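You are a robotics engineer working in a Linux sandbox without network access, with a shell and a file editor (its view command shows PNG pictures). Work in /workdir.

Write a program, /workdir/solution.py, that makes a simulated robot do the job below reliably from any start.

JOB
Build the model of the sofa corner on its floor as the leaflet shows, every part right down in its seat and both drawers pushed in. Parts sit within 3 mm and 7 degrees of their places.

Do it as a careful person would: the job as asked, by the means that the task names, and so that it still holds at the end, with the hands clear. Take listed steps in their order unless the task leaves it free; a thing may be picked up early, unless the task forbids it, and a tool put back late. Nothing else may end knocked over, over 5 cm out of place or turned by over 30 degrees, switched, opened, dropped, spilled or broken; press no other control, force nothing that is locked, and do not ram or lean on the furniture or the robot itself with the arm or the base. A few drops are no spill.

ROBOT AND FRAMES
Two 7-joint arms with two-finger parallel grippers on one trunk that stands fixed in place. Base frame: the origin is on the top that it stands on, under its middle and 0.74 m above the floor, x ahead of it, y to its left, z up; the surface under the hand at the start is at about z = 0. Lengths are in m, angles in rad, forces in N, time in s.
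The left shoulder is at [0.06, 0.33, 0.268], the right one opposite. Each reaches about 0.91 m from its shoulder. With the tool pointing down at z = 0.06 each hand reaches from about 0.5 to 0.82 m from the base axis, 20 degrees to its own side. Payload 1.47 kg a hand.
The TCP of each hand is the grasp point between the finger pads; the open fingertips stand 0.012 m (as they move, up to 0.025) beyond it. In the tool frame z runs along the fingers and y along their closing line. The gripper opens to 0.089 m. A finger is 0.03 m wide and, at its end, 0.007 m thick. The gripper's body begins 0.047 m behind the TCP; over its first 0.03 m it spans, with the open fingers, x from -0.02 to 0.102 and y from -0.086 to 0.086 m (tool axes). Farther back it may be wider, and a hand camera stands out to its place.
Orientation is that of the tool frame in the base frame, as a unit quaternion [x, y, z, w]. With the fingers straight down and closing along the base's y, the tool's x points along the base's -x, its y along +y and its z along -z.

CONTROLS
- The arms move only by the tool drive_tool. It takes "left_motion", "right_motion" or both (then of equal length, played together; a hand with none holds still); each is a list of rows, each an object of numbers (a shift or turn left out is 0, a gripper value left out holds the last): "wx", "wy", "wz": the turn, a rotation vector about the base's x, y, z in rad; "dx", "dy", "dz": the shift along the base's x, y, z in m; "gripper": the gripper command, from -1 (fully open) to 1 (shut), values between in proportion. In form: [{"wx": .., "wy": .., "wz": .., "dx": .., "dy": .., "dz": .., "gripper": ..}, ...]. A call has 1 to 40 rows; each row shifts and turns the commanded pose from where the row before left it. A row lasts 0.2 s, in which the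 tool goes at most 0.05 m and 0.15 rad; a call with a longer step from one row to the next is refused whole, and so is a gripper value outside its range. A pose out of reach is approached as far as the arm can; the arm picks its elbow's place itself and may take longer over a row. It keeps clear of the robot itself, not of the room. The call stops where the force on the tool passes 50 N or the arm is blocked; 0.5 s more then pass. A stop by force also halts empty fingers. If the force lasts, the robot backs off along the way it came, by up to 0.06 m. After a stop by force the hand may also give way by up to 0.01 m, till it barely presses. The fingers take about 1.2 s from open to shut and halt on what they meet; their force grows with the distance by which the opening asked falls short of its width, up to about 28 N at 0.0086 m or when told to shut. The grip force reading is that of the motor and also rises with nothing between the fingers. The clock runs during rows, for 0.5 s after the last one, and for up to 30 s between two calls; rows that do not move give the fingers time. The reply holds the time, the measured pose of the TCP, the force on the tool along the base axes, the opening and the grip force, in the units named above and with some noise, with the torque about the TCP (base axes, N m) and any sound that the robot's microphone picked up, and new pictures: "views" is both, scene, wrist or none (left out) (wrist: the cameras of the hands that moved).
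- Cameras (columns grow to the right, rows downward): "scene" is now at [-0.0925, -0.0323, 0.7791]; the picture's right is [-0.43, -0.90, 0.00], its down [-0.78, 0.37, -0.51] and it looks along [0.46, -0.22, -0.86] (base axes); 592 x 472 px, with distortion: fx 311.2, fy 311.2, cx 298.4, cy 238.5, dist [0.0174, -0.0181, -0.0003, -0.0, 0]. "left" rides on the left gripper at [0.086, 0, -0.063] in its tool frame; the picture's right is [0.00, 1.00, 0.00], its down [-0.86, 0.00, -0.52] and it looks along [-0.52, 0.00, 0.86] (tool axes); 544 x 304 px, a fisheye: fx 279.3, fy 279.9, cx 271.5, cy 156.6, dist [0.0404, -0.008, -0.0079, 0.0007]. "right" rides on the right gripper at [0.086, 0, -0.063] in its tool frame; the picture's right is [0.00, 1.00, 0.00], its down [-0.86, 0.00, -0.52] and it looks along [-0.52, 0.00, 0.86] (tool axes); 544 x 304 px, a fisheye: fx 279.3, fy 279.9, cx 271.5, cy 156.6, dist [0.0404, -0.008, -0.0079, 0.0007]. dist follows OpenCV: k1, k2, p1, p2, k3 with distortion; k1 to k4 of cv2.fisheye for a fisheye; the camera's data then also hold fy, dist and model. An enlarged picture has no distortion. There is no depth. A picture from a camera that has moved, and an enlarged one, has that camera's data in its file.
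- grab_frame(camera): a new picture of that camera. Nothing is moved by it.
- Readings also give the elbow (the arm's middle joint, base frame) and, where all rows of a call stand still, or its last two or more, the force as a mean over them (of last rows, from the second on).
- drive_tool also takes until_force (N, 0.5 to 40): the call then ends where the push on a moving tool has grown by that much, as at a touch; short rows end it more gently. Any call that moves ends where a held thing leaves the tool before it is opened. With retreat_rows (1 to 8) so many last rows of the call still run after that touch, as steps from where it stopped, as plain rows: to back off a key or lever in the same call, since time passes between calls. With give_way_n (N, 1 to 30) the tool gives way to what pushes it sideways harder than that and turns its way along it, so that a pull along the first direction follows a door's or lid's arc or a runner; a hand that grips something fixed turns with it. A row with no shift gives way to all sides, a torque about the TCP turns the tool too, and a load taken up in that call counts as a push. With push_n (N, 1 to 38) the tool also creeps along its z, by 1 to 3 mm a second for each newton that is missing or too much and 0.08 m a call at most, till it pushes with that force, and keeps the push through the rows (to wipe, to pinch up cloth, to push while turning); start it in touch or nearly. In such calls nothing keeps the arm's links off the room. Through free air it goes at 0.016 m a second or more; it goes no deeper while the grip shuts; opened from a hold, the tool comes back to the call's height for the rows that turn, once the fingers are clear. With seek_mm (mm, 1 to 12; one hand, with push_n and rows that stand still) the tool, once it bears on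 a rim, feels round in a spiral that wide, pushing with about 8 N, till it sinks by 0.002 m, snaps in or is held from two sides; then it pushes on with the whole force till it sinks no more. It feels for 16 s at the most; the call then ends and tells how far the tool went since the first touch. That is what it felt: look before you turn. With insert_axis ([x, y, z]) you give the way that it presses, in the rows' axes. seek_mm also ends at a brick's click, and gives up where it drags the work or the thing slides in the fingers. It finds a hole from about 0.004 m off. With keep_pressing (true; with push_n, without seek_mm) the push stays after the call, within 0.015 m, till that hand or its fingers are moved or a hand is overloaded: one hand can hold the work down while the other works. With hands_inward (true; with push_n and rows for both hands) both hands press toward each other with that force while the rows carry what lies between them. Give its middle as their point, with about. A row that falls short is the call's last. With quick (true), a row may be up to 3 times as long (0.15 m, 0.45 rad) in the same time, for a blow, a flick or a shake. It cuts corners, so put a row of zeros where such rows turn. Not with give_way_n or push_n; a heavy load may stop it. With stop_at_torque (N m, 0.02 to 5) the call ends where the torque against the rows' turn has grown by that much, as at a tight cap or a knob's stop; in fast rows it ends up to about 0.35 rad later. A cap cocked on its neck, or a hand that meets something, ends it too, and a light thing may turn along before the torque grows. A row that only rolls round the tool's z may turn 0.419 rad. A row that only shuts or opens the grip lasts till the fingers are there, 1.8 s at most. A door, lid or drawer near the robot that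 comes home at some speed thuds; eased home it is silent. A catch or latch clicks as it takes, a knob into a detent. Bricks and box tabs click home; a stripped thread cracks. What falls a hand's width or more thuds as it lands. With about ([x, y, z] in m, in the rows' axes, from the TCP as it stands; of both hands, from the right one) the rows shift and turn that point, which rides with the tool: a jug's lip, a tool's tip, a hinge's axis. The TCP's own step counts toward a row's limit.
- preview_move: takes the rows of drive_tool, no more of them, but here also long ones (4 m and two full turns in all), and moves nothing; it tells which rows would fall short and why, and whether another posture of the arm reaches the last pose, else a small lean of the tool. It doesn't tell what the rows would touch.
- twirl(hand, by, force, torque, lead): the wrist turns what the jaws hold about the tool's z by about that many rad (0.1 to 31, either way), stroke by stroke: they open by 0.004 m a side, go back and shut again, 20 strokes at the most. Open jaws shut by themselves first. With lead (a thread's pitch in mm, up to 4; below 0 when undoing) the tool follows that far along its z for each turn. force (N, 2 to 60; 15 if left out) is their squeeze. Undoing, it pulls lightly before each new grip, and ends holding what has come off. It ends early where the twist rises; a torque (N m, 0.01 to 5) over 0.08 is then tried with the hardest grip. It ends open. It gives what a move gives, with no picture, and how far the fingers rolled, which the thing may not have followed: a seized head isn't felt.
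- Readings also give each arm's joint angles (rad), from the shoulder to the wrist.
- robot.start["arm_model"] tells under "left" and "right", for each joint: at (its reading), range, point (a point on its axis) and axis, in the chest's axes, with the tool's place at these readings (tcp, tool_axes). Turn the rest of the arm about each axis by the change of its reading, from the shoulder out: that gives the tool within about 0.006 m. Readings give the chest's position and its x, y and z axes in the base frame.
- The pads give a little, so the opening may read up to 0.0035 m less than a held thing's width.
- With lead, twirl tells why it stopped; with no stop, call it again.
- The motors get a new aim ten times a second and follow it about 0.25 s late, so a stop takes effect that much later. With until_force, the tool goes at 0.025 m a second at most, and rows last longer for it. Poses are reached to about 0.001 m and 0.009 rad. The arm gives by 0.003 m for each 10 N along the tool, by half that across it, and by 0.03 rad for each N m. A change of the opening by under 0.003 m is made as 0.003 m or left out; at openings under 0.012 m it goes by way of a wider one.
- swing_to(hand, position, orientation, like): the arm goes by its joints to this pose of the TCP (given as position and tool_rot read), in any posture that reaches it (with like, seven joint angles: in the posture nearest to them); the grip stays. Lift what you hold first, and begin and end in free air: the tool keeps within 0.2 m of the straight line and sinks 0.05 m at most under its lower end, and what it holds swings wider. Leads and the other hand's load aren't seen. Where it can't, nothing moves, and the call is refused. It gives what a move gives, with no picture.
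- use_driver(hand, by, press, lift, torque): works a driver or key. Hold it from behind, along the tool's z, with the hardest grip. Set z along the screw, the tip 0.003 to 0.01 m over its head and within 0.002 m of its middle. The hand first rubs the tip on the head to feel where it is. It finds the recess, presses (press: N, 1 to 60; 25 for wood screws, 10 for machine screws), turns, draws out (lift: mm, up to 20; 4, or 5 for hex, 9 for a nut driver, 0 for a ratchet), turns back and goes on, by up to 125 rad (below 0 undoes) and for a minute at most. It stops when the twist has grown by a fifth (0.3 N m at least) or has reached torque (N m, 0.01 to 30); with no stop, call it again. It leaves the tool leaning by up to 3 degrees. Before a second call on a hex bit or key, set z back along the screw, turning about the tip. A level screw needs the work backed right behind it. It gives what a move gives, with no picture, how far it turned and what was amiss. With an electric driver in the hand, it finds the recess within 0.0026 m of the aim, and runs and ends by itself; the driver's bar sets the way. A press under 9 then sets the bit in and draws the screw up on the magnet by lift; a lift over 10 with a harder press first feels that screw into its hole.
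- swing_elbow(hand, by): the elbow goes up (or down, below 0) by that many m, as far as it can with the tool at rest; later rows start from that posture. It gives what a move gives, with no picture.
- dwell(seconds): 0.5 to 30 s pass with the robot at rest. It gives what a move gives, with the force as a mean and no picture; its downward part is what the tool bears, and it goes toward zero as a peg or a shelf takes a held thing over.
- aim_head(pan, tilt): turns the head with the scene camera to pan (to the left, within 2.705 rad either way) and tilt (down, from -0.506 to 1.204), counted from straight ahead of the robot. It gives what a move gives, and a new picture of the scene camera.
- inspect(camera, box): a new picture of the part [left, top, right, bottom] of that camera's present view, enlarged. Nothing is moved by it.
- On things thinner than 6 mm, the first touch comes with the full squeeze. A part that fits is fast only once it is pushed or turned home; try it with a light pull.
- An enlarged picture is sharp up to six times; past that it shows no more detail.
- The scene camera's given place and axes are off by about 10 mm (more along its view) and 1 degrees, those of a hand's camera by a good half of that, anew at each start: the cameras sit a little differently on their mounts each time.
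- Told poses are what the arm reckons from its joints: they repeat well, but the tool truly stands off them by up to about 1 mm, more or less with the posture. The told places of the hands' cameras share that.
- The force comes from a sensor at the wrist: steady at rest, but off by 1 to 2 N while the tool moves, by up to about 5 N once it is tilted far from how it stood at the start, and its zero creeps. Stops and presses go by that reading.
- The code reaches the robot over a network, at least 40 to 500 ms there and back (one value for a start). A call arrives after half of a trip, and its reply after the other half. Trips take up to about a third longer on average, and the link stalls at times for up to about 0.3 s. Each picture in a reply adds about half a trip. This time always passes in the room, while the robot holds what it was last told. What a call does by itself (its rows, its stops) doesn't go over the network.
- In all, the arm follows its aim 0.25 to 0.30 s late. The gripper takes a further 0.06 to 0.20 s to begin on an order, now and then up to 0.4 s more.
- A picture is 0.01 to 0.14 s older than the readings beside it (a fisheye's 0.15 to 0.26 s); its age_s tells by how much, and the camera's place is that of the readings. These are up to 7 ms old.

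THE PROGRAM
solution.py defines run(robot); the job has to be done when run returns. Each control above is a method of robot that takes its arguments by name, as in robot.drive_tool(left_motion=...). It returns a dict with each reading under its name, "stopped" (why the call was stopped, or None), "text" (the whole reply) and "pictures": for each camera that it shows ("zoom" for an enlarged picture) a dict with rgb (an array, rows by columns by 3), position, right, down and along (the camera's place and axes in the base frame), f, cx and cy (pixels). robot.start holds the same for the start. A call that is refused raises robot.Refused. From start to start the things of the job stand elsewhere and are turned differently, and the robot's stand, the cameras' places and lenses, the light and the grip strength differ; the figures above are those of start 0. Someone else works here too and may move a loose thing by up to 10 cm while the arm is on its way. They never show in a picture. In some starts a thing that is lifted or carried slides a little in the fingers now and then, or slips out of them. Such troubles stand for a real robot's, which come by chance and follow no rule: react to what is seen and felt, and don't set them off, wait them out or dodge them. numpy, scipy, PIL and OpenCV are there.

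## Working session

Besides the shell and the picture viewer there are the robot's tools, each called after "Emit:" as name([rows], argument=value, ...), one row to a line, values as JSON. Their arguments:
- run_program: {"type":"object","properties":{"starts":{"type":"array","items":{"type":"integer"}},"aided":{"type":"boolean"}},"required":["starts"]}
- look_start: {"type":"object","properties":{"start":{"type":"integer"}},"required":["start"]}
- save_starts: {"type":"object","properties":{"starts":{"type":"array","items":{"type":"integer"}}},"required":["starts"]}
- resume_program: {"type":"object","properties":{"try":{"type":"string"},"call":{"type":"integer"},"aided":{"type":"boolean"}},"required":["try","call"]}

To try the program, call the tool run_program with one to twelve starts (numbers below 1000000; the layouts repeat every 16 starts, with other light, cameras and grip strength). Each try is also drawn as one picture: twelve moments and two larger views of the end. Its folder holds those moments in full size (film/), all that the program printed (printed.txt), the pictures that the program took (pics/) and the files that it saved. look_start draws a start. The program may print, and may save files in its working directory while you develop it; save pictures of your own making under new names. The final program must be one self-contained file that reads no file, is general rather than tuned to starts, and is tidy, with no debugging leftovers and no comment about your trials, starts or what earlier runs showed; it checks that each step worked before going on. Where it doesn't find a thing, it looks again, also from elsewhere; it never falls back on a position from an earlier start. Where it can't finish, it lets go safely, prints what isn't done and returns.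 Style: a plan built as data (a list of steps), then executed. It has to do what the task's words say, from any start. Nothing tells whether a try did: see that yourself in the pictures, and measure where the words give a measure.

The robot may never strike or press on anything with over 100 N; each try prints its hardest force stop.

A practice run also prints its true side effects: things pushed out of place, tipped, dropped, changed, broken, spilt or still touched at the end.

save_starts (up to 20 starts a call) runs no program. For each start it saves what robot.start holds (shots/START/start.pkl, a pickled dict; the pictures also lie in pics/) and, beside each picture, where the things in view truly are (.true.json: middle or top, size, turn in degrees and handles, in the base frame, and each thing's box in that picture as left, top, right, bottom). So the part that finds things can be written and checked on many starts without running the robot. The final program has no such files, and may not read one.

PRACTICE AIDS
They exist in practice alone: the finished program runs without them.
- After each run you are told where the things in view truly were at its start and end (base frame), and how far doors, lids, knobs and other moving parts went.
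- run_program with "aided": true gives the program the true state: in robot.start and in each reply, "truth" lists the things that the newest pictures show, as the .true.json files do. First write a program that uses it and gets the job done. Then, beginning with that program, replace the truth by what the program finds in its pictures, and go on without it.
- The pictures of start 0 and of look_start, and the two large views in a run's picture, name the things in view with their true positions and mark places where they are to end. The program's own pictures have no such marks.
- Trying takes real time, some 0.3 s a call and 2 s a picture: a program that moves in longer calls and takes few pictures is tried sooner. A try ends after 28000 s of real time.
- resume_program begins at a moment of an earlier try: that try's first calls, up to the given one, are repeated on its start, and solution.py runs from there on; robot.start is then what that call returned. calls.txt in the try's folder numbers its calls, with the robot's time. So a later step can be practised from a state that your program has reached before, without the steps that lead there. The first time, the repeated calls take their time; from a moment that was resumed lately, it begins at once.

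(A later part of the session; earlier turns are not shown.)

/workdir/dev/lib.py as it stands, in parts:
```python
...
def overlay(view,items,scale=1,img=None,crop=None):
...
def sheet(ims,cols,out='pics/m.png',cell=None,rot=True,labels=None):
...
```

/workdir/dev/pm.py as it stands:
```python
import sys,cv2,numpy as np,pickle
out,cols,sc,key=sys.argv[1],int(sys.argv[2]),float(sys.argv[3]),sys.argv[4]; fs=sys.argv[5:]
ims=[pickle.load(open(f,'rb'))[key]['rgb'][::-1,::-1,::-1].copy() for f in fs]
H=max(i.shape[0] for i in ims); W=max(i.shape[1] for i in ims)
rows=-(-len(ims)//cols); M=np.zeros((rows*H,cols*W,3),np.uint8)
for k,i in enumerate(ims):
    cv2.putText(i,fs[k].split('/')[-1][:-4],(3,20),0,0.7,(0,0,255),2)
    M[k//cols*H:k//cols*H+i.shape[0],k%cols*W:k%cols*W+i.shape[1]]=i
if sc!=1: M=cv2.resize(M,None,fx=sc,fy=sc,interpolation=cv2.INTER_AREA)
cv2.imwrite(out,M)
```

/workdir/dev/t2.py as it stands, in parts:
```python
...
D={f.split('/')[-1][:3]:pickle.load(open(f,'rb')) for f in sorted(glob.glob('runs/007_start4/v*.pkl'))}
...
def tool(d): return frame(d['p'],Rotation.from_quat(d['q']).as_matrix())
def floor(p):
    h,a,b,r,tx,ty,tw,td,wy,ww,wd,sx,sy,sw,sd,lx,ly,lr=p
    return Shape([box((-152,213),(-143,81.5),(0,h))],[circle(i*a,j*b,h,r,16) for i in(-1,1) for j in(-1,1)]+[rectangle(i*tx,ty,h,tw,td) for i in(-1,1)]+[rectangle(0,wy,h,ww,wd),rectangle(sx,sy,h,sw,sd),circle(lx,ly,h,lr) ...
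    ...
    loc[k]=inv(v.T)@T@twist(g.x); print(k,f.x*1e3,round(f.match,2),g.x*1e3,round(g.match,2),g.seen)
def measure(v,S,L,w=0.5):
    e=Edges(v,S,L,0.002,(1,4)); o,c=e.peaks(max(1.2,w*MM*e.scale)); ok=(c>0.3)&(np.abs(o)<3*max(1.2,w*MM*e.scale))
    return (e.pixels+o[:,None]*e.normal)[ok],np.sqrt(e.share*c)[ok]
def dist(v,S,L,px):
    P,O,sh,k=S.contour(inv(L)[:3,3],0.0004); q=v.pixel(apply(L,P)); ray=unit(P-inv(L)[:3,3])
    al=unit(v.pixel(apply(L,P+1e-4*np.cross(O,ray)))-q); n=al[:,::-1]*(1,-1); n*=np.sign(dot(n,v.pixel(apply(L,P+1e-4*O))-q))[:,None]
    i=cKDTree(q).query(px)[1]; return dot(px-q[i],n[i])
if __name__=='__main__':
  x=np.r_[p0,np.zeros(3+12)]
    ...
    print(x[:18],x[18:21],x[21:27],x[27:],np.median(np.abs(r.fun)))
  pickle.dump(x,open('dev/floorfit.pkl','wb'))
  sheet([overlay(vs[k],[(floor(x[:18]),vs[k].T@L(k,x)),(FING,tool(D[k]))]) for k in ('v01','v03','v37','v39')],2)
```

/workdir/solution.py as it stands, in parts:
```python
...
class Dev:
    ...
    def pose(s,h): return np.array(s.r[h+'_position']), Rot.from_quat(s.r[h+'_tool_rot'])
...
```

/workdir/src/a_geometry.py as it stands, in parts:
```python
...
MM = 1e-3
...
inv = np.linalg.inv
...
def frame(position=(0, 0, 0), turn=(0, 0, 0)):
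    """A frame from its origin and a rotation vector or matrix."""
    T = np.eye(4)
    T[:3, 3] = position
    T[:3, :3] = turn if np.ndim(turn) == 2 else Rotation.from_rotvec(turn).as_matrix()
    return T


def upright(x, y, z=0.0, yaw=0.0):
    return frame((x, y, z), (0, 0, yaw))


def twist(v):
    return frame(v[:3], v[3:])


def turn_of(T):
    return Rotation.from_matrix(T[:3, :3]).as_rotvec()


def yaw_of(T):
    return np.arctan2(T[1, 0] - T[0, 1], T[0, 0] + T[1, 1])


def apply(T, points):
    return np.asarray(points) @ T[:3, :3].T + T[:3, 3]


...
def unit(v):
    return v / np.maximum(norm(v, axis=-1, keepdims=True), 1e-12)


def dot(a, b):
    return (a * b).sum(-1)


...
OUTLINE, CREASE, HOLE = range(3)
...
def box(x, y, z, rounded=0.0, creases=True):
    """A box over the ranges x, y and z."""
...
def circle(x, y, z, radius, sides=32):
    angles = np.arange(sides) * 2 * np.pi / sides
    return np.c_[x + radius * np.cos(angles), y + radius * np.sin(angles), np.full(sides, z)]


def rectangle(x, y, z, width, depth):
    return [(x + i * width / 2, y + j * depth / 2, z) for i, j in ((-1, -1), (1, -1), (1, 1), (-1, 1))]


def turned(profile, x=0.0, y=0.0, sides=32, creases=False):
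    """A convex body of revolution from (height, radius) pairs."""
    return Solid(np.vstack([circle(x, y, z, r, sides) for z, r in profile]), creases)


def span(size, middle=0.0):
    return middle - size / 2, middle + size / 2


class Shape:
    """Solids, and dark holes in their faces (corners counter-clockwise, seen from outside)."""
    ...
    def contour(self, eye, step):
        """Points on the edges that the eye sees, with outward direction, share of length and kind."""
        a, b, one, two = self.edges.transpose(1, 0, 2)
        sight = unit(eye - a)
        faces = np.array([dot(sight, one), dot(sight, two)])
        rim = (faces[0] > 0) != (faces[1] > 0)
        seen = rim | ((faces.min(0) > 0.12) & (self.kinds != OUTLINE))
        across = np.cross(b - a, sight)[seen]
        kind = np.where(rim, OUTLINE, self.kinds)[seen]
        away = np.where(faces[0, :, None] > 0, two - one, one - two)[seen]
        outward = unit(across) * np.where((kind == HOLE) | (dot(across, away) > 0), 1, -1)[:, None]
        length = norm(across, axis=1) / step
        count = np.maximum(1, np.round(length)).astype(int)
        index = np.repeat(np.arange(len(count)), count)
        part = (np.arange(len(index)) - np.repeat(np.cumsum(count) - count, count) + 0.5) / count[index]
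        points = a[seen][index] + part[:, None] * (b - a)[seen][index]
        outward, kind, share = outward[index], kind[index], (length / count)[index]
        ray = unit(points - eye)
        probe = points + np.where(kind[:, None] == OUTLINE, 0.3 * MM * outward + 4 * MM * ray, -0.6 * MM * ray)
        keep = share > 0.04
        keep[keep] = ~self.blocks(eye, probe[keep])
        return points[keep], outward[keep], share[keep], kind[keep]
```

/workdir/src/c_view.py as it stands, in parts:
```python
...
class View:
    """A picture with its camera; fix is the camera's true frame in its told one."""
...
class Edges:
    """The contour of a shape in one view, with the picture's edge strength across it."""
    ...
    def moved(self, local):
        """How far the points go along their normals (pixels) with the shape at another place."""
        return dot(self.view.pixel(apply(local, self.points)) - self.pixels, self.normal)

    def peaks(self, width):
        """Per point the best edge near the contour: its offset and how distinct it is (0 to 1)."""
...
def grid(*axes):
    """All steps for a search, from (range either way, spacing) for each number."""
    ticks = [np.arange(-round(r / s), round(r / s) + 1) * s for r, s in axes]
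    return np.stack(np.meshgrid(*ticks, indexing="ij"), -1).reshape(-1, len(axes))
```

Emit:
run_program(starts=[4], aided=true)

```text
start 4: the program ran to its end; ended at 271 s after 178 calls; force stops 0; side effects: none; picture: runs/008_start4/film.png
truly, at the start (base frame, m): model sofa leg middle [0.425, 0.297, 0.02], turned 161.0 degrees; model sofa leg middle [0.332, 0.465, 0.02], turned -76.0 degrees; model sofa leg middle [0.435, 0.361, 0.02], turned -34.0 degrees; model sofa leg middle [0.161, 0.322, 0.02], turned -122.0 degrees; model sofa base middle [0.318, 0.351, 0.012], turned -103.0 degrees; model seat pad middle [0.206, 0.516, 0.007], turned 77.0 degrees; model armrest middle [0.29, 0.507, 0.016], turned 122.0 degrees; model seat pad middle [0.133, 0.204, 0.007], turned -151.0 degrees; model armrest middle [0.473, 0.117, 0.016], turned 160.0 degrees; model sofa back middle [0.508, 0.452, 0.025], turned 88.0 degrees; model table trestle middle [0.153, -0.095, 0.025], turned -75.0 degrees; model table trestle middle [0.208, -0.25, 0.025], turned -94.0 degrees; model table top middle [0.069, -0.144, 0.005], turned 99.0 degrees; model lamp stand middle [0.234, -0.205, 0.056], turned -166.0 degrees; model lampshade middle [0.361, -0.447, 0.014], turned -4.0 degrees; model sideboard middle [0.477, -0.032, 0.039], turned 89.0 degrees
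truly, at the end (base frame, m): model sofa leg middle [0.425, 0.297, 0.02], turned 161.0 degrees; model sofa leg middle [0.332, 0.465, 0.02], turned -76.0 degrees; model sofa leg middle [0.435, 0.361, 0.02], turned -34.0 degrees; model sofa leg middle [0.161, 0.322, 0.02], turned -122.0 degrees; model sofa base middle [0.318, 0.351, 0.012], turned -103.0 degrees; model seat pad middle [0.206, 0.516, 0.007], turned 77.0 degrees; model armrest middle [0.29, 0.507, 0.016], turned 122.0 degrees; model seat pad middle [0.133, 0.204, 0.007], turned -151.0 degrees; model armrest middle [0.473, 0.117, 0.016], turned 160.0 degrees; model sofa back middle [0.508, 0.452, 0.025], turned 88.0 degrees; model table trestle middle [0.153, -0.095, 0.025], turned -75.0 degrees; model table trestle middle [0.208, -0.25, 0.025], turned -94.0 degrees; model table top middle [0.069, -0.144, 0.005], turned 99.0 degrees; model lamp stand middle [0.234, -0.205, 0.056], turned -166.0 degrees; model lampshade middle [0.361, -0.447, 0.014], turned -4.0 degrees; model sideboard middle [0.477, -0.032, 0.039], turned 89.0 degrees
STOPPED drive_tool stopped in row 20 (left hand): the force on the tool changed by as much as was asked; the commanded pose now lies on the row's line, as far along as the tool got
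left -1 0.0888 [0.4201, 0.5602, 0.0119] [0.4, 0.4, -0.1] 12.5
STOPPED drive_tool stopped in row 14 (left hand): the force on the tool changed by as much as was asked; the commanded pose now lies on the row's line, as far along as the tool got
left -0.6 0.0709 [0.42, 0.56, 0.0182] [0.1, 0.2, 0.1] 22.1
STOPPED drive_tool stopped in row 10 (left hand): the force on the tool changed by as much as was asked; the commanded pose now lies on the row's line, as far along as the tool got
left -0.2 0.0528 [0.4198, 0.5607, 0.0222] [0.0, -0.2, -0.1] 30.9
STOPPED drive_tool stopped in row 7 (left hand): the force on the tool changed by as much as was asked; the commanded pose now lies on the row's line, as far along as the tool got
left 0.2 0.036 [0.4197, 0.5607, 0.0242] [0.6, 0.3, -0.3] 39.2
STOPPED drive_tool stopped in row 7 (left hand): the force on the tool changed by as much as was asked; the commanded pose now lies on the row's line, as far along as the tool got
left 0.6 0.0182 [0.4204, 0.5606, 0.0249] [0.0, 0.3, 0.2] 47.3
STOPPED drive_tool stopped in row 8 (left hand): the force on the tool changed by as much as was asked; the commanded pose now lies on the row's line, as far along as the tool got
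left 1 0.0 [0.4196, 0.56, 0.024] [0.3, 0.4, -0.1] 56.0
STOPPED drive_tool stopped in row 12 (left hand): the force on the tool changed by as much as was asked; the commanded pose now lies on the row's line, as far along as the tool got
left 1 0.0 [0.2807, 0.0904, 0.0546] [0.3, 0.3, -0.1] 69.4
STOPPED drive_tool stopped in row 13 (left hand): the force on the tool changed by as much as was asked; the commanded pose now lies on the row's line, as far along as the tool got
left 1 0.0 [0.2506, -0.0496, 0.055] [-0.1, 0.5, 0.1] 78.6
STOPPED drive_tool stopped in row 12 (left hand): the force on the tool changed by as much as was asked; the commanded pose now lies on the row's line, as far along as the tool got
left 1 0.0 [0.1399, 0.0494, 0.0247] [0.0, 0.6, -0.4] 87.8
```

```bash
cd /workdir; R=runs/008_start4; ls $R | tr '\n' ' '; python3 dev/pm.py pics/m.png 4 0.62 zoom $R/w01* $R/w02* $R/w05* $R/w08* $R/*grip*
```

```text
calls.txt film film.png pics printed.txt solution.py v17_floor.pkl v18_floor.pkl v19_floor.pkl v20_floor.pkl v21_floor.pkl v22_floor.pkl v23_floor.pkl v24_floor.pkl v25_floor.pkl v26_floor.pkl v27_floor.pkl v28_floor.pkl w01_fing.pkl w02_fing.pkl w03_fing.pkl w04_fing.pkl w05_fing.pkl w06_fing.pkl w07_fing.pkl w08_fing.pkl w09_fing.pkl w10_fing.pkl w11_fing.pkl w12_fing.pkl w13_fing.pkl w14_fing.pkl w15_fing.pkl w16_fing.pkl w29_grip.pkl w30_grip.pkl w31_grip.pkl w32_grip.pkl 
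```

View /workdir/pics/m.png

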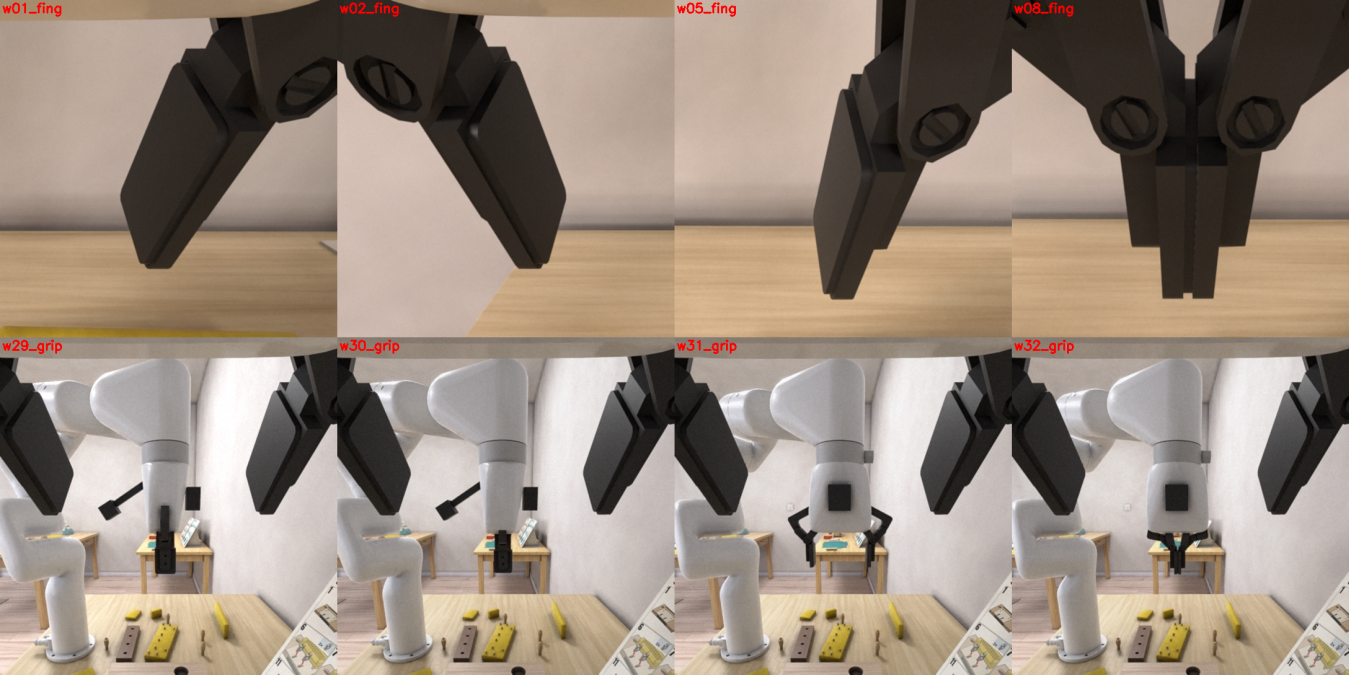

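```bash
cd /workdir && cat > dev/t3.py <<'EOF'
exec(open('/workdir/dev/t2.py').read().split("p0=np")[0])
src=open('/workdir/dev/t2.py').read(); exec(src[src.index("def measure"):src.index("if __name__")])
FING=Shape([box((-19,19),(s*42,s*62)[::s],(-40,15)) for s in(-1,1)]+[box((-25,25),(s*40,s*90)[::s],(-60,-25)) for s in (-1,1)])
D.update({'b'+f.split('/')[-1][1:3]:pickle.load(open(f,'rb')) for f in sorted(glob.glob('runs/008_start4/v*.pkl'))})
keys=[k for k in D if k[0]=='b']+['v01','v02','v03','v04','v36','v37','v38','v39']
vs={k:View(D[k]['zoom'],cover=[(FING,tool(D[k]))]) for k in keys}
x=pickle.load(open('dev/floorfit.pkl','rb')); x[0]=30; x[3]=4.4; x[6:8]=12.8,48.8; x[9:11]=201,13; x[13:15]=101,41; x[17]=16.5
F0=upright(0.3387,0.086,0,-np.pi/2)
def L(k,x):
    c=x[21:27] if D[k]['hand']=='right' else x[27:33]
    return inv(vs[k].told@twist(c*MM))@F0@upright(x[18]*MM,x[19]*MM,0,x[20]*MM)
loc={k:L(k,x) for k in keys}
for it in range(4):
    S=floor(x[:18])
    for k in keys:
        g=fit([vs[k]],S,lambda v,y: loc[k]@twist(y),np.zeros(6),[.003,.003,.003,.01,.01,.01],widths=(1.5,1.2,.8,.6,.5,.4) if it==0 else (.5,.4,.3)); loc[k]=loc[k]@twist(g.x)
    meas={k:measure(vs[k],S,loc[k],0.35) for k in keys}
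    def res(p,loc=loc):
        S=floor(np.r_[30,p]); return np.concatenate([dist(vs[k],S,loc[k],meas[k][0])*meas[k][1] for k in keys])
    r=least_squares(res,x[1:18],loss='soft_l1',f_scale=0.3,jac=lambda x:np.stack([(res(x+0.02*d)-res(x-0.02*d))/0.04 for d in np.eye(len(x))],1),max_nfev=4); x[1:18]=r.x
    P=np.array(rectangle(0,-30,30,150,150))*MM
    def res2(y): return np.concatenate([(apply(L(k,np.r_[x[:18],y[:15]])@np.diag([y[15]]*2+[1,1]),P)-apply(loc[k],P)).ravel()*1e3 for k in keys])
    r2=least_squares(res2,np.r_[x[18:],1]); x[18:]=r2.x[:15]
    print(x[:18],x[18:21],x[21:27],x[27:],np.median(np.abs(r.fun)),r2.x[15],r2.fun.std())
for k in keys:
    E=inv(L(k,x))@loc[k]; print(k,D[k]['hand'],apply(E,[0,-0.03,0.03])*1e3-[0,-30,30],turn_of(E)*1e3)
pickle.dump(x,open('dev/floorfit2.pkl','wb'))
EOF
time python3 dev/t3.py
```

```text
[  30.     67.22   17.29    4.52   32.58  -95.65   12.86   49.31   66.97  223.23   12.94  154.23   26.27  102.15   41.21 -121.74   22.26   16.51] [5.13 2.31 1.43] [-5.93  3.14 -4.06  1.81  3.66  2.66] [ 2.05  5.95 -3.46  1.35  6.8  -4.  ] 0.11091788833959305 0.9999947403918278 0.6803894226759938
[  30.     67.23   17.29    4.54   32.57  -95.63   12.87   49.37   66.96  222.15   12.94  154.26   26.28  102.25   41.27 -121.78   22.22   16.52] [5.16 2.23 0.92] [-5.48  2.98 -3.9   1.1   2.42  2.34] [ 2.05  5.8  -3.59  0.68  6.51 -3.9 ] 0.1027449289765516 0.9999942286643133 0.6587196741982851
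[  30.     67.22   17.29    4.54   32.57  -95.63   12.87   49.39   66.96  221.25   12.94  154.28   26.28  102.31   41.3  -121.81   22.21   16.53] [5.17 2.23 0.87] [-5.42  2.92 -3.87  0.87  2.2   2.17] [ 1.99  5.76 -3.63  0.54  6.74 -3.87] 0.10008294852772195 0.9999941199953024 0.6582908710587033
[  30.     67.22   17.29    4.54   32.57  -95.62   12.87   49.39   66.95  221.3    12.94  154.29   26.28  102.35   41.32 -121.81   22.2    16.53] [5.17 2.24 0.89] [-5.41  2.9  -3.86  0.82  2.16  2.09] [ 1.96  5.74 -3.64  0.49  6.89 -3.85] 0.09861414141590905 0.999994228389997 0.6572570797551687
b17 right [ 0.73 -0.95  0.25] [-0.53  2.26  0.5 ]
b18 right [ 0.33 -1.21  0.34] [-0.98 -0.95 -0.26]
b19 right [-1.1  -0.54  0.71] [ 3.44 -8.58  1.6 ]
b20 right [1.13 0.83 0.18] [-2.02  0.04  1.18]
b21 right [0.63 0.15 0.41] [-3.73  0.35 -0.14]
b22 right [-0.87 -0.57 -0.16] [ 3.3  -5.46 -6.87]
b23 left [ 0.95 -0.58  0.38] [ 1.22 -2.68  1.38]
b24 left [ 0.38 -0.38  0.41] [3.56 1.81 1.61]
b25 left [-1.05  0.41  0.59] [ 5.34 -4.5   1.29]
b26 left [0.85 0.98 0.83] [ 0.27 -1.4  -0.18]
b27 left [0.49 1.07 0.55] [ 1.48 -1.41  1.04]
b28 left [-0.71 -0.64 -0.  ] [ 2.59 -4.73 -2.73]
v01 right [-0.21 -0.25 -0.61] [ 1.88  1.14 -0.48]
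v02 right [-0.56 -0.47 -0.05] [-1.6  -0.74 -0.58]
v03 right [-0.06 -0.74 -0.81] [-1.48 -2.48 -0.15]
v04 right [-0.29  0.42 -0.26] [-2.83  0.23 -1.09]
v36 left [ 0.11  0.5  -0.59] [ 2.95 -3.94  0.21]
v37 left [-0.63  0.55 -0.81] [ 2.1  -0.22  0.99]
v38 left [-0.3   0.51 -0.51] [ 1.45 -0.58  1.15]
v39 left [ 0.18  0.9  -0.21] [-0.77 -0.24  1.53]
real	0m20.312s
user	0m21.456s
sys	0m0.244s
```

```bash
cd /workdir && cat > dev/t4.py <<'EOF'
exec(open('/workdir/dev/t3.py').read().split("x=pickle.load")[0])
x=pickle.load(open('dev/floorfit2.pkl','rb')); x[9]=202; 
F0=upright(0.3387,0.086,0,-np.pi/2)
def L(k,x):
    c=x[21:27] if D[k]['hand']=='right' else x[27:33]
    return inv(vs[k].told@twist(c*MM))@F0@upright(x[18]*MM,x[19]*MM,0,x[20]*MM)
loc={k:L(k,x) for k in keys}; S=floor(x[:18]); E={}
for k in keys:
    g=fit([vs[k]],S,lambda v,y: loc[k]@twist(y),np.zeros(6),[.003,.003,.003,.01,.01,.01],widths=(1.5,1.2,.8,.6,.5,.4,.3)); loc[k]=loc[k]@twist(g.x)
    e=Edges(vs[k],S,loc[k],0.002,(1,4)); o,c=e.peaks(1.2); E[k]=(e,o,np.sqrt(e.share*c)*(np.abs(o)<2.5))
    print(k,vs[k].focal,vs[k].centre,np.median(np.abs(o)).round(2),end=' | ')
f0={k:vs[k].focal.copy() for k in keys}; c0={k:vs[k].centre.copy() for k in keys}
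for free in ([],[0],[0,1,2],[3],[4],[0,4],[0,1,2,3,4]):
  def res(y):
    ex=np.zeros(5); ex[free]=y[15:15+len(free)]; out=[]
    for i,k in enumerate(keys):
        v=vs[k]; v.focal=f0[k]*(1+ex[0]*MM)*np.array([1,1+ex[1]*MM]); v.centre=c0[k]+[0,ex[2]*v.focal[0]*MM]
        e,o,w=E[k]; d=y[20+6*i:26+6*i]
        M=twist(d*MM)@L(k,np.r_[x[:18],y[:15]])@frame((0,0,ex[4]*MM))@np.diag([1+ex[3]*MM]*2+[1,1])
        out+=[(e.moved(M)-o)*w/1.0,d/[.3,.3,.3,1,1,1]]
    return np.concatenate(out+[y[15:20]*1e-3])
  y0=np.r_[x[18:],np.zeros(5+6*len(keys))]; r0=res(y0); J=np.stack([(res(y0+0.01*d)-r0)/0.01 for d in np.eye(len(y0))],1)
  y=y0-np.linalg.lstsq(J,r0,rcond=None)[0]; y=y-np.linalg.lstsq(J,res(y),rcond=None)[0]; d=y[20:].reshape(-1,6)
  print('\n',free,y[15:15+len(free)],(res(y)**2).sum().round(0),d.std(0),y[:15])
EOF
time python3 dev/t4.py
```

```text
b17 [506.3 506.3] [275.4 273.1] 0.12 | b18 [506.5 506.5] [268.3 271. ] 0.09 | b19 [506.1 506.1] [272.9 268.9] 0.1 | b20 [506.5 506.5] [270.6 273.1] 0.1 | b21 [506.5 506.5] [270.6 271. ] 0.11 | b22 [506.5 506.5] [275.2 271. ] 0.09 | b23 [506.1 506.1] [272.9 268.9] 0.08 | b24 [506.5 506.5] [270.6 271. ] 0.1 | b25 [506.5 506.5] [272.9 273.1] 0.07 | b26 [506.1 506.1] [275.2 268.9] 0.09 | b27 [506.1 506.1] [268.3 268.9] 0.08 | b28 [506.5 506.5] [272.9 271. ] 0.08 | v01 [348.4 348.4] [274.7 269.4] 0.18 | v02 [348.6 348.6] [272.7 272.8] 0.13 | v03 [348.6 348.6] [274.8 271.2] 0.17 | v04 [348.8 348.8] [270.8 271.1] 0.13 | v36 [348.6 348.6] [274.8 272.7] 0.2 | v37 [348.4 348.4] [274.7 269.4] 0.15 | v38 [348.6 348.6] [270.9 272.8] 0.18 | v39 [348.4 348.4] [274.7 269.4] 0.11 | 
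 [] [] 360.0 [0.49 0.36 0.33 0.78 0.89 0.32] [ 5.19  2.13  0.86 -4.88  2.89 -3.66  0.79  0.03  1.4   1.92  5.6  -3.37  0.04  7.09 -2.58]

 [0] [-10.72] 335.0 [0.5  0.36 0.2  0.81 0.92 0.32] [ 5.2   2.15  0.5  -4.99  3.33 -1.38  2.88  0.48  1.76  2.01  6.08 -1.04  2.32  6.81 -2.34]

 [0, 1, 2] [-12.47  -0.6   -1.78] 332.0 [0.5  0.35 0.19 0.85 0.91 0.33] [ 5.2   2.16  0.48 -4.94  3.35 -0.9   4.72  0.25  1.75  2.    6.09 -0.55  4.08  6.85 -2.3 ]

 [3] [-17.12] 226.0 [0.17 0.24 0.14 0.68 0.54 0.3 ] [ 5.66  1.53  0.77 -5.    2.48  0.11  0.29  0.38  1.42  1.92  5.51  0.5   0.13  6.79 -2.59]

 [4] [0.62] 357.0 [0.49 0.34 0.34 0.73 0.9  0.33] [ 5.2   2.06  0.8  -4.84  3.19 -4.22  1.02 -0.02  1.46  1.89  5.9  -3.93  0.26  7.1  -2.53]

 [0, 4] [-11.87   1.04] 328.0 [0.5  0.32 0.19 0.75 0.94 0.33] [ 5.2   2.05  0.35 -4.93  3.88 -2.08  3.48  0.45  1.89  1.96  6.64 -1.73  2.93  6.8  -2.23]

 [0, 1, 2, 3, 4] [  0.31  -0.09   1.5  -17.11   0.54] 223.0 [0.17 0.23 0.14 0.65 0.55 0.29] [ 5.66  1.48  0.71 -4.99  2.88 -0.48 -0.38  0.47  1.49  1.9   5.91 -0.09 -0.5   6.77 -2.56]
real	0m2.485s
user	0m3.577s
sys	0m0.127s
```

```bash
cd /workdir && python3 - <<'EOF'
s=open('dev/t3.py').read()
s=s.replace("x=pickle.load(open('dev/floorfit.pkl','rb')); x[0]=30; x[3]=4.4; x[6:8]=12.8,48.8; x[9:11]=201,13; x[13:15]=101,41; x[17]=16.5",
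"x=np.array([30,66,17,4.4,32,-94,12.6,48.6,66,200.6,12.6,152,26,100.6,40.6,-120,22,16.3,5.66,1.53,0.77,-5,2.48,0.11,0.29,0.38,1.42,1.92,5.51,0.5,0.13,6.79,-2.59])")
s=s.replace("return np.concatenate([dist(vs[k],S,loc[k],meas[k][0])*meas[k][1] for k in keys])","return np.concatenate([dist(vs[k],S,loc[k],meas[k][0])*meas[k][1] for k in keys]+[(p-x[1:18])*1.0])").replace("floorfit2","floorfit3")
s=s.replace("for k in keys:\n    E=","for k in keys[:0]:\n    E=")
open('dev/t3b.py','w').write(s)
EOF
python3 dev/t3b.py | tail -2
cat > dev/t5.py <<'EOF'
exec(open('/workdir/dev/t3.py').read().split("D.update")[0])
x=pickle.load(open('dev/floorfit3.pkl','rb')); FIX={'right':twist(x[21:27]*MM),'left':twist(x[27:33]*MM)}
W=[pickle.load(open(f,'rb')) for f in sorted(glob.glob('runs/008_start4/w*fing.pkl'))]
def tipz(gap): return 24.9-57.5+np.sqrt(57.5**2-(gap/2-8)**2)
def fing(p,gap):
    w=gap/2; t=tipz(gap)
    px,pz,py,qx,qz,qy,rx,rz,ry,w0=p; w+=w0
    return Shape([b for s in(-1,1) for b in(box((-px,px),(s*w,s*(w+py))[::s],(t-36,t+pz),creases=False),box((-qx,qx),(s*(w+py),s*(w+qy))[::s],(t-36,t+qz),creases=False),box((-rx,rx),(s*(w+qy),s*(w+ry))[::s],(t-36,t+rz),creases=False))])
p=np.array([15,-1,2,16,0,6.5,8,0,13,0.])
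if __name__=='__main__':
  ims=[]
  for d in (W[0],W[4],W[7]):
    v=View(d['zoom'],FIX[d['hand']]); g=d['r'][d['hand']+'_finger_gap']*1e3; print(g); ims.append(overlay(v,[(fing(p,g),tool(d))],2,crop=30))
  sheet(ims,3,cell=480)
EOF
python3 dev/t5.py
```

```text
[  30.     66.13   17.01    4.46   32.03  -94.     12.66   48.59   65.99  200.96   12.75  151.96   25.98  100.83   40.74 -119.88   21.92   16.28] [5.61 1.55 0.78] [-5.11  2.54 -0.22  0.31  0.83  1.98] [ 2.03  5.54  0.04  0.    6.34 -3.57] 0.10017244775560705 0.9999975682907648 0.3356197152284603
[  30.     66.13   17.02    4.47   32.03  -94.02   12.66   48.59   65.99  200.94   12.75  151.96   25.97  100.86   40.74 -119.87   21.92   16.27] [5.62 1.58 0.8 ] [-5.23  2.57 -0.26  0.44  1.29  2.02] [ 1.98  5.56  0.02  0.1   6.57 -3.54] 0.10036210906345282 0.9999970902891434 0.345131158116116
88.4
44.6
0.0
```

View /workdir/pics/m.png

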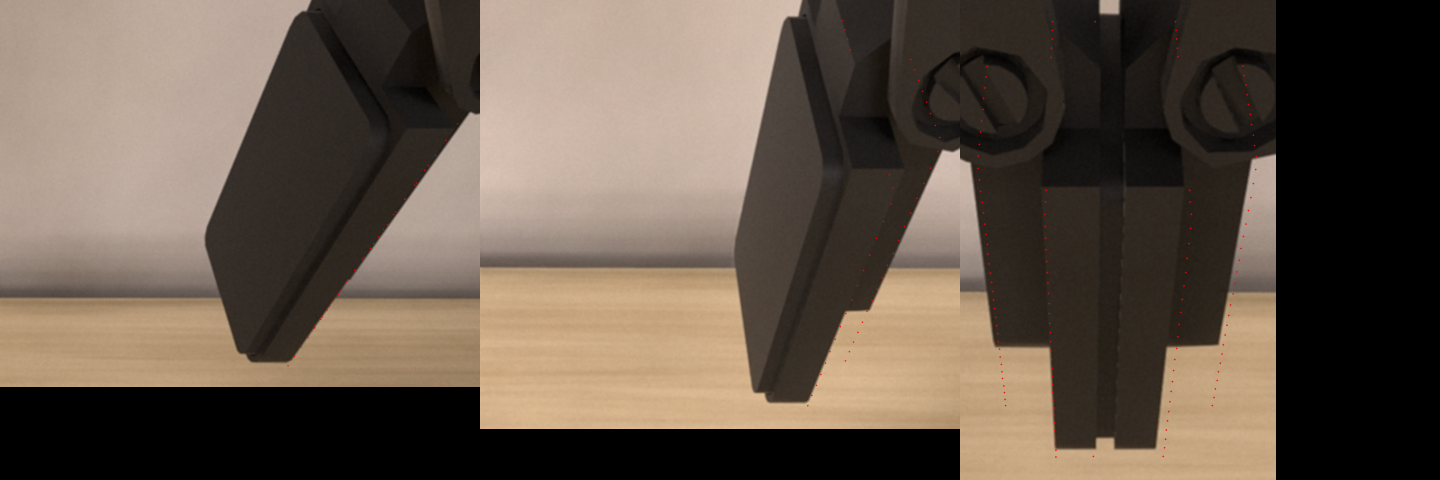

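```bash
cd /workdir && python3 - <<'EOF'
s=open('src/a_geometry.py').read()
s=s.replace("""        away = np.where(faces[0, :, None] > 0, two - one, one - two)[seen]
        outward = unit(across) * np.where((kind == HOLE) | (dot(across, away) > 0), 1, -1)[:, None]
""","""        outward = unit(across) * np.where((kind == HOLE) | (dot(across, (one + two)[seen]) > 0), 1, -1)[:, None]
""")
open('src/a_geometry.py','w').write(s)
EOF
cat > dev/t6.py <<'EOF'
exec(open('/workdir/dev/t5.py').read().split("if __name__")[0])
src=open('/workdir/dev/t2.py').read(); exec(src[src.index("def measure"):src.index("if __name__")])
def fing(p,gap):
    w=gap/2; t=tipz(gap)
    px,pz,py,qx,qz,qy,rx,rz,ry,w0=p; w+=w0
    return Shape([b for s in(-1,1) for b in(box((-px,px),(s*w,s*(w+py))[::s],(t-36,t+pz),creases=False),box((-qx,qx),(s*(w+py),s*(w+qy))[::s],(t-36,t+qz),creases=False),box((-rx,rx),(s*(w+qy),s*(w+ry))[::s],(t-36,t+rz),creases=False))])
KN=lambda gap:Shape([box((-22,22),(s*(gap/2-3),s*(gap/2+50))[::s],(-70,tipz(gap)-27)) for s in(-1,1)])
p=np.array([15,-1.5,1.3,16,-0.5,6.3,8,-6,13,0.])
G=[d['r'][d['hand']+'_finger_gap']*1e3 for d in W]; G=[88.8 if g>88 else g for g in G]; print(G)
V=[View(d['zoom'],FIX[d['hand']],cover=[(KN(g),tool(d))]) for d,g in zip(W,G)]
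c=np.zeros(12)
def LL(i,c): return twist(c[:6]*MM if W[i]['hand']=='left' else c[6:]*MM)@inv(V[i].T)@tool(W[i])
for w in (1.0,0.6,0.3,0.2):
    meas=[measure(V[i],fing(p,G[i]),LL(i,c),w) for i in range(len(W))]
    def res(y):
        S={g:fing(y[:10],g) for g in set(G)}
        return np.concatenate([dist(V[i],S[G[i]],LL(i,y[10:]),meas[i][0])*meas[i][1] for i in range(len(W))]+[(y[:10]-p)*2,y[10:]*np.tile([20,20,20,5,5,5],2)])
    r=least_squares(res,np.r_[p,c],loss='soft_l1',f_scale=0.5,jac=lambda x:np.stack([(res(x+0.03*d)-res(x))/0.03 for d in np.eye(len(x))],1),max_nfev=4); p,c=r.x[:10],r.x[10:]
    print(p,c,np.median(np.abs(r.fun)))
sheet([overlay(V[i],[(fing(p,G[i]),V[i].T@LL(i,c))],2,crop=30) for i in (0,4,7)],3,cell=480)
EOF
time python3 dev/t6.py
```

```text
[88.8, 88.8, 66.3, 66.3, 44.6, 44.6, 22.4, 0.0, 88.8, 88.8, 66.69999999999999, 66.69999999999999, 44.900000000000006, 44.900000000000006, 22.1, 0.0]
[14.84 -1.    1.7  16.09 -0.92  6.79  8.03 -6.21 13.23 -0.18] [ 0.59 -0.2  -0.16  0.09  0.24 -0.05 -0.05 -0.12 -0.    0.03 -0.08  0.01] 1.5438245662057684
[14.75 -1.05  1.77 16.04 -0.96  6.68  8.01 -6.19 13.24  0.12] [ 0.45 -0.19  0.02  0.12  0.25 -0.02 -0.4  -0.02  0.12  0.01 -0.17  0.04] 0.8764194439811743
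[14.81 -0.9   1.98 15.8  -0.53  6.86  7.9  -6.15 13.53  0.04] [ 0.51 -0.34  0.16  0.12  0.18 -0.06 -0.41  0.18 -0.31  0.17  0.36 -0.09] 0.47199889398162553
[14.62 -1.18  2.23 15.87 -0.58  6.96  8.   -6.41 13.61  0.05] [ 0.53 -0.3   0.63  0.45  0.04 -0.1  -0.28  0.1   0.1  -0.95 -0.67 -0.09] 0.42012717399751826
real	0m25.068s
user	0m25.870s
sys	0m0.148s
```

View /workdir/pics/m.png

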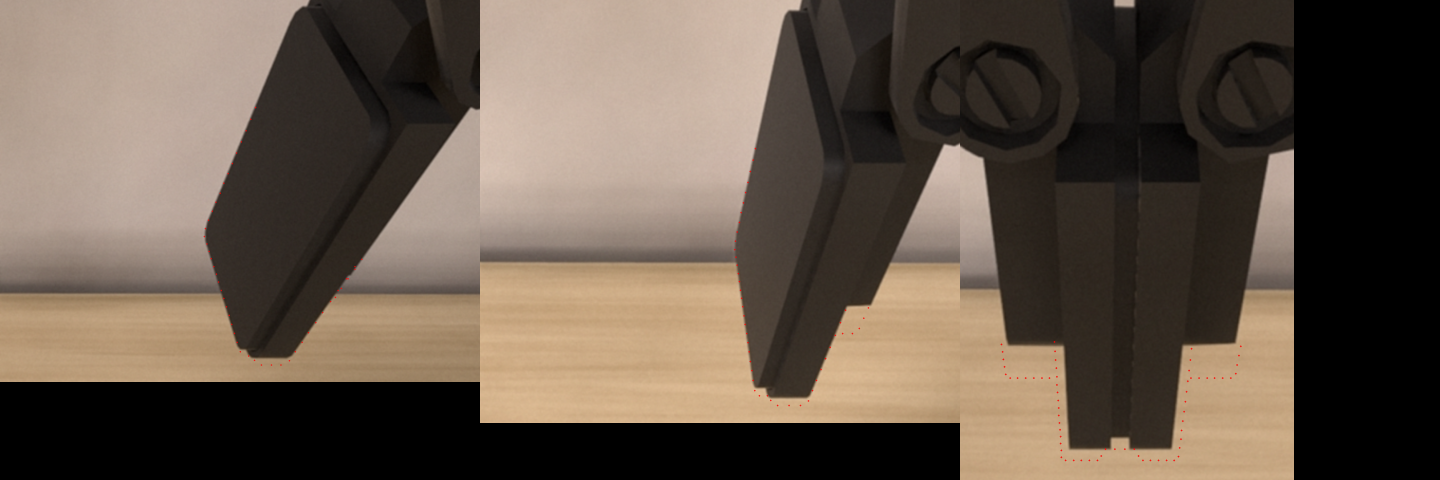

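```bash
cd /workdir && sed -i 's/p=np.array(\[15,-1.5,1.3,16,-0.5,6.3,8,-6,13,0.\])/p=np.array([14.7,-3,1.8,16,-2.8,6.5,8,-12,13.3,0.])/; s/(1.0,0.6,0.3,0.2)/(0.8,0.5,0.3,0.2,0.15)/' dev/t6.py && cat >> dev/t6.py <<'EOF'
for i in range(len(W)):
    g=fit([V[i]],fing(p,G[i]),lambda v,y:LL(i,c)@frame(y),np.zeros(3),[.001]*3,widths=(.3,.2,.15)); print(W[i]['hand'],G[i],g.x*1e3,round(g.match,2))
EOF
python3 dev/t6.py
```

```text
[88.8, 88.8, 66.3, 66.3, 44.6, 44.6, 22.4, 0.0, 88.8, 88.8, 66.69999999999999, 66.69999999999999, 44.900000000000006, 44.900000000000006, 22.1, 0.0]
[ 14.54  -2.16   1.6   17.04  -3.57   6.81   6.59 -10.14  14.89  -0.55] [ 0.54 -0.41 -0.    0.71  0.99 -0.59 -0.51  0.19 -0.11 -0.37 -0.64  0.39] 2.0456254525394146
[ 14.54  -2.16   1.6   17.04  -3.57   6.81   6.59 -10.14  14.89  -0.55] [ 0.54 -0.41 -0.    0.71  0.99 -0.59 -0.51  0.19 -0.11 -0.37 -0.64  0.39] 1.8481910030621218
[ 14.54  -2.16   1.6   17.04  -3.57   6.81   6.59 -10.14  14.89  -0.55] [ 0.54 -0.41 -0.    0.71  0.99 -0.59 -0.51  0.19 -0.11 -0.37 -0.64  0.39] 1.7904000125254815
[ 14.52  -1.61   1.19  16.61  -3.3    6.46   6.56 -10.09  14.77   0.06] [ 0.32 -0.27  0.08  0.59  0.81 -0.44 -0.31  0.22  0.   -0.29 -0.31  0.3 ] 1.0149360623246575
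[ 14.49  -1.3    1.28  16.59  -3.35   6.62   6.51 -10.15  14.77  -0.14] [ 0.52 -0.29  0.27  0.6   0.83 -0.45 -0.33  0.15  0.   -0.28 -0.32  0.28] 0.7440052073688377
left 88.8 [-0.31 -0.09  0.34] 0.85
left 88.8 [-0.16 -0.08  0.43] 0.86
left 66.3 [-0.19 -0.31  0.22] 0.93
left 66.3 [0.01 0.09 0.2 ] 0.94
left 44.6 [-0.02 -0.15  0.12] 0.98
left 44.6 [ 0.19 -0.04 -0.02] 0.91
left 22.4 [ 0.96 -0.04 -1.34] 0.96
left 0.0 [-0.21  0.46 -0.12] 0.58
right 88.8 [-0.11 -0.06  0.1 ] 0.92
right 88.8 [-0.13  0.01 -0.17] 0.85
right 66.69999999999999 [ 0.04 -0.1  -0.04] 0.93
right 66.69999999999999 [-0.34  0.3   0.22] 0.95
right 44.900000000000006 [ 0.14 -0.1  -0.16] 0.94
right 44.900000000000006 [-0.21  0.2   0.17] 0.95
right 22.1 [ 0.32 -0.12 -0.59] 0.94
right 0.0 [-0.29  0.3  -0.2 ] 0.58
```

```bash
cd /workdir
cat > dev/dims.py <<'EOF'
exec(open('/workdir/dev/t3.py').read().split("D.update")[0])
src=open('/workdir/dev/t2.py').read(); exec(src[src.index("def measure"):src.index("if __name__")])
x=pickle.load(open('dev/floorfit3.pkl','rb')); FIX={'right':twist(x[21:27]*MM),'left':twist(x[27:33]*MM)}
def VV(k): return View(D[k]['zoom'],FIX[D[k]['hand']],cover=[(FING,tool(D[k]))])
def gn(views,make,p,pose,sp,widths=(1,.7,.5,.35,.25,.2,.2),verbose=True,sv=0.25):
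    p=np.array(p,float); n=len(p); y=np.r_[p,0,0,0,np.zeros(3*len(views))]; y0=y.copy(); s=np.r_[np.broadcast_to(sp,n),3,3,30,np.full(3*len(views),sv)]
    def L(i,y): return inv(views[i].T)@frame(y[n+3+3*i:n+6+3*i]*MM)@pose@upright(y[n]*MM,y[n+1]*MM,0,y[n+2]*MM)
    for w in widths:
        S=make(y[:n]); meas=[measure(v,S,L(i,y),w) for i,v in enumerate(views)]
        def res(y,S=None):
            S=S or make(y[:n]); return np.concatenate([dist(v,S,L(i,y),meas[i][0]) for i,v in enumerate(views)])
        r0=res(y,S); J=np.stack([np.clip((res(y+0.02*d,None if k<n else S)-r0)/0.02,-20,20) for k,d in enumerate(np.eye(len(y)))],1); w0=np.concatenate([m[1] for m in meas])**2
        st=np.zeros(len(y))
        for _ in range(5):
            W=w0/(1+((r0+J@st)/max(1,3*w))**2)**2; st=np.linalg.solve((J.T*W)@J+np.diag(s**-2.),-(J.T*W)@r0+(y0-y)/s**2)
        y=y+st
    T=pose@upright(y[n]*MM,y[n+1]*MM,0,y[n+2]*MM)
    if verbose: print(y[:n],'pose',T[:2,3]*1e3,round(yaw_of(T)/DEG,1),'res',np.median(np.abs(r0)).round(2))
    return y[:n],[overlay(v,[(make(y[:n]),v.T@L(i,y))],2,crop=20) for i,v in enumerate(views)]
def lathe(*profs,**k): return [turned(p,**k) for p in profs]
def leg(p): a,b,z1,c,z2,z3,d,z4,e=p; return Shape(lathe([(0,a-1),(1,a),(z1,a)],[(z1,b),(z2,c),(z3,c)],[(z3,d),(z4,d),(39,e)]))
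def rbox(p): return Shape([box(span(p[0]),span(p[1]),(0,p[2]),rounded=p[3])])
def trestle(p): a,b,h,t,u,w,r,z,e=p; return Shape([box(span(a),span(b),(0,u)),box(span(a),span(b),(h-t,h)),box(span(a),(b/2-w,b/2),(u,h-t)),box(span(a),(-b/2,w-b/2),(u,h-t)),turned([(h,r),(z,r),(50,e)])])
def sbox(p): return Shape([box(span(p[0]),span(p[1]),(0,p[2]))])
def stand(p): r,h,c,z1,z2,d,z3,e=p; return Shape(lathe([(0,r),(h,r)],[(z1,c),(z2,c)],[(z2,d),(z3,d),(112,e)],creases=True))
def shade(p): return Shape(lathe([(0,p[0]),(p[2],p[1])],creases=True))
def side(p): return Shape([box(span(p[0]),span(p[1]),(0,p[2]))],[circle(p[3],p[4],p[2],p[5])])
def vase(p): a,z1,b,z2,c,z3,z4,d,e,h=p; return Shape(lathe([(0,a),(z1,a)],[(z1,b),(z2,c),(z3,c),(z4,d)],[(z4,d),(h,e)],creases=True))
def drawer(p): a,b,h,k,l,z0,z1=p; return Shape([box(span(a),(24-b,24),(0,h)),box(span(k),(24-b-l,24-b),(z0,z1))])
def window(p): return Shape([box(span(p[0]),span(p[1]),(20,p[2]))])
def start(views,S,x,y,yaw,r=0.004,ry=0.03):
    f=fit(views,S,lambda v,q:inv(v.T)@upright(x+q[0],y+q[1],0,yaw*DEG+q[2]),[0,0,0],[.01,.01,.2],search=(grid((r,.0007),(r,.0007),(ry,.02)),r*2,.0007),widths=(1.2,.8))
    return upright(x+f.x[0],y+f.x[1],0,yaw*DEG+f.x[2])
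JOBS=dict(
 leg=(leg,['v24','v25'],[4.15,4.4,10,6.5,22,32,3.3,37,2],(.425,.297,161),1),
 pad=(rbox,['v29'],[64,41,14,4],(.133,.204,-151),.4),
 arm=(rbox,['v30','v31','v32'],[17,41,32,4],(.473,.117,160),.5),
 back=(rbox,['v33','v34','v35'],[168,15,50,4],(.508,.452,88),.5),
 base=(rbox,['v26','v27','v28'],[168,58,16,2.5],(.318,.351,-103),.7),
 trestle=(trestle,['v05','v06','v07'],[12,48,42,7,10,5,3.2,48,1.7],(.153,-.095,-75),1),
 top=(sbox,['v08','v09'],[104,54,9],(.069,-.144,99),.5),
 stand=(stand,['v10','v11','v12'],[16,8,5.5,84,102,3,110,1.7],(.234,-.205,0),1.5),
 shade=(shade,['v13','v14'],[17.5,16.5,27],(.361,-.447,0),.5),
 side=(side,['v15','v16'],[100,40,78,28,0,7.5],(.477,-.032,89),1),
 vase=(vase,['v17','v18'],[7,10,7,18,9.5,27,35,4.5,6,42],(.335,-.155,0),2),
 drawer=(drawer,['v19','v20','v21'],[43,36,20,12,12,4,16],(.347,-.361,-71),1),
 window=(window,['v22','v23'],[200,12,146],(.47,-.31,-90),2))
if __name__=='__main__':
  ims=[]
  for name in sys.argv[1:]:
    make,ks,p,(x,y,yaw),sp=JOBS[name]; V=[VV(k) for k in ks]; print(name,end=' ')
    T=start(V,make(p),x,y,yaw,*((0.025,0.0) if name=='vase' else (0.02,0.1) if name=='window' else (0.003,0.02)))
    ims+=gn(V,make,p,T,sp)[1]
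  sheet(ims,5,cell=300)
EOF
time python3 dev/dims.py leg pad arm back base trestle top stand shade side vase drawer window
```

```text
leg [ 4.22  3.98 10.66  6.5  21.45 32.43  3.53 37.33  2.34] pose [425.61 297.74] 151.1 res 0.23
pad [63.77 40.8  13.85  3.96] pose [133.58 204.73] -150.8 res 0.18
arm [16.87 40.84 32.34  3.98] pose [473.75 118.32] 159.7 res 0.18
back [167.76  14.71  50.08   4.02] pose [508.71 453.1 ] 88.5 res 0.11
base [167.63  57.84  15.99   3.09] pose [317.94 351.56] -103.1 res 0.1
trestle [11.98 47.98 41.41  7.37 10.64  4.9   2.99 47.95  1.46] pose [153.27 -95.32] -74.7 res 0.35
top [103.65  53.59   8.38] pose [  69.93 -144.05] 99.0 res 0.08
stand [ 15.93  11.28   5.83  82.08 102.34   2.9  109.81   1.54] pose [ 234.89 -205.1 ] 2.5 res 0.29
shade [18.04 17.08 27.1 ] pose [ 361.55 -446.59] -4.0 res 0.1
side [100.43  39.98  76.95  26.46  -0.03   7.64] pose [477.25 -31.48] 89.0 res 0.24
vase [ 7.22 10.19  7.28 16.29  9.83 26.29 35.2   3.55  6.23 41.84] pose [ 339.37 -169.78] -1.5 res 0.88
drawer [42.84 35.07 19.7  12.04 12.98  4.54 15.26] pose [ 347.57 -360.63] -71.1 res 0.18
window [199.5   10.87 148.65] pose [ 468.15 -301.35] -91.8 res 0.14
real	0m7.142s
user	0m7.342s
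sys	0m0.359s
```

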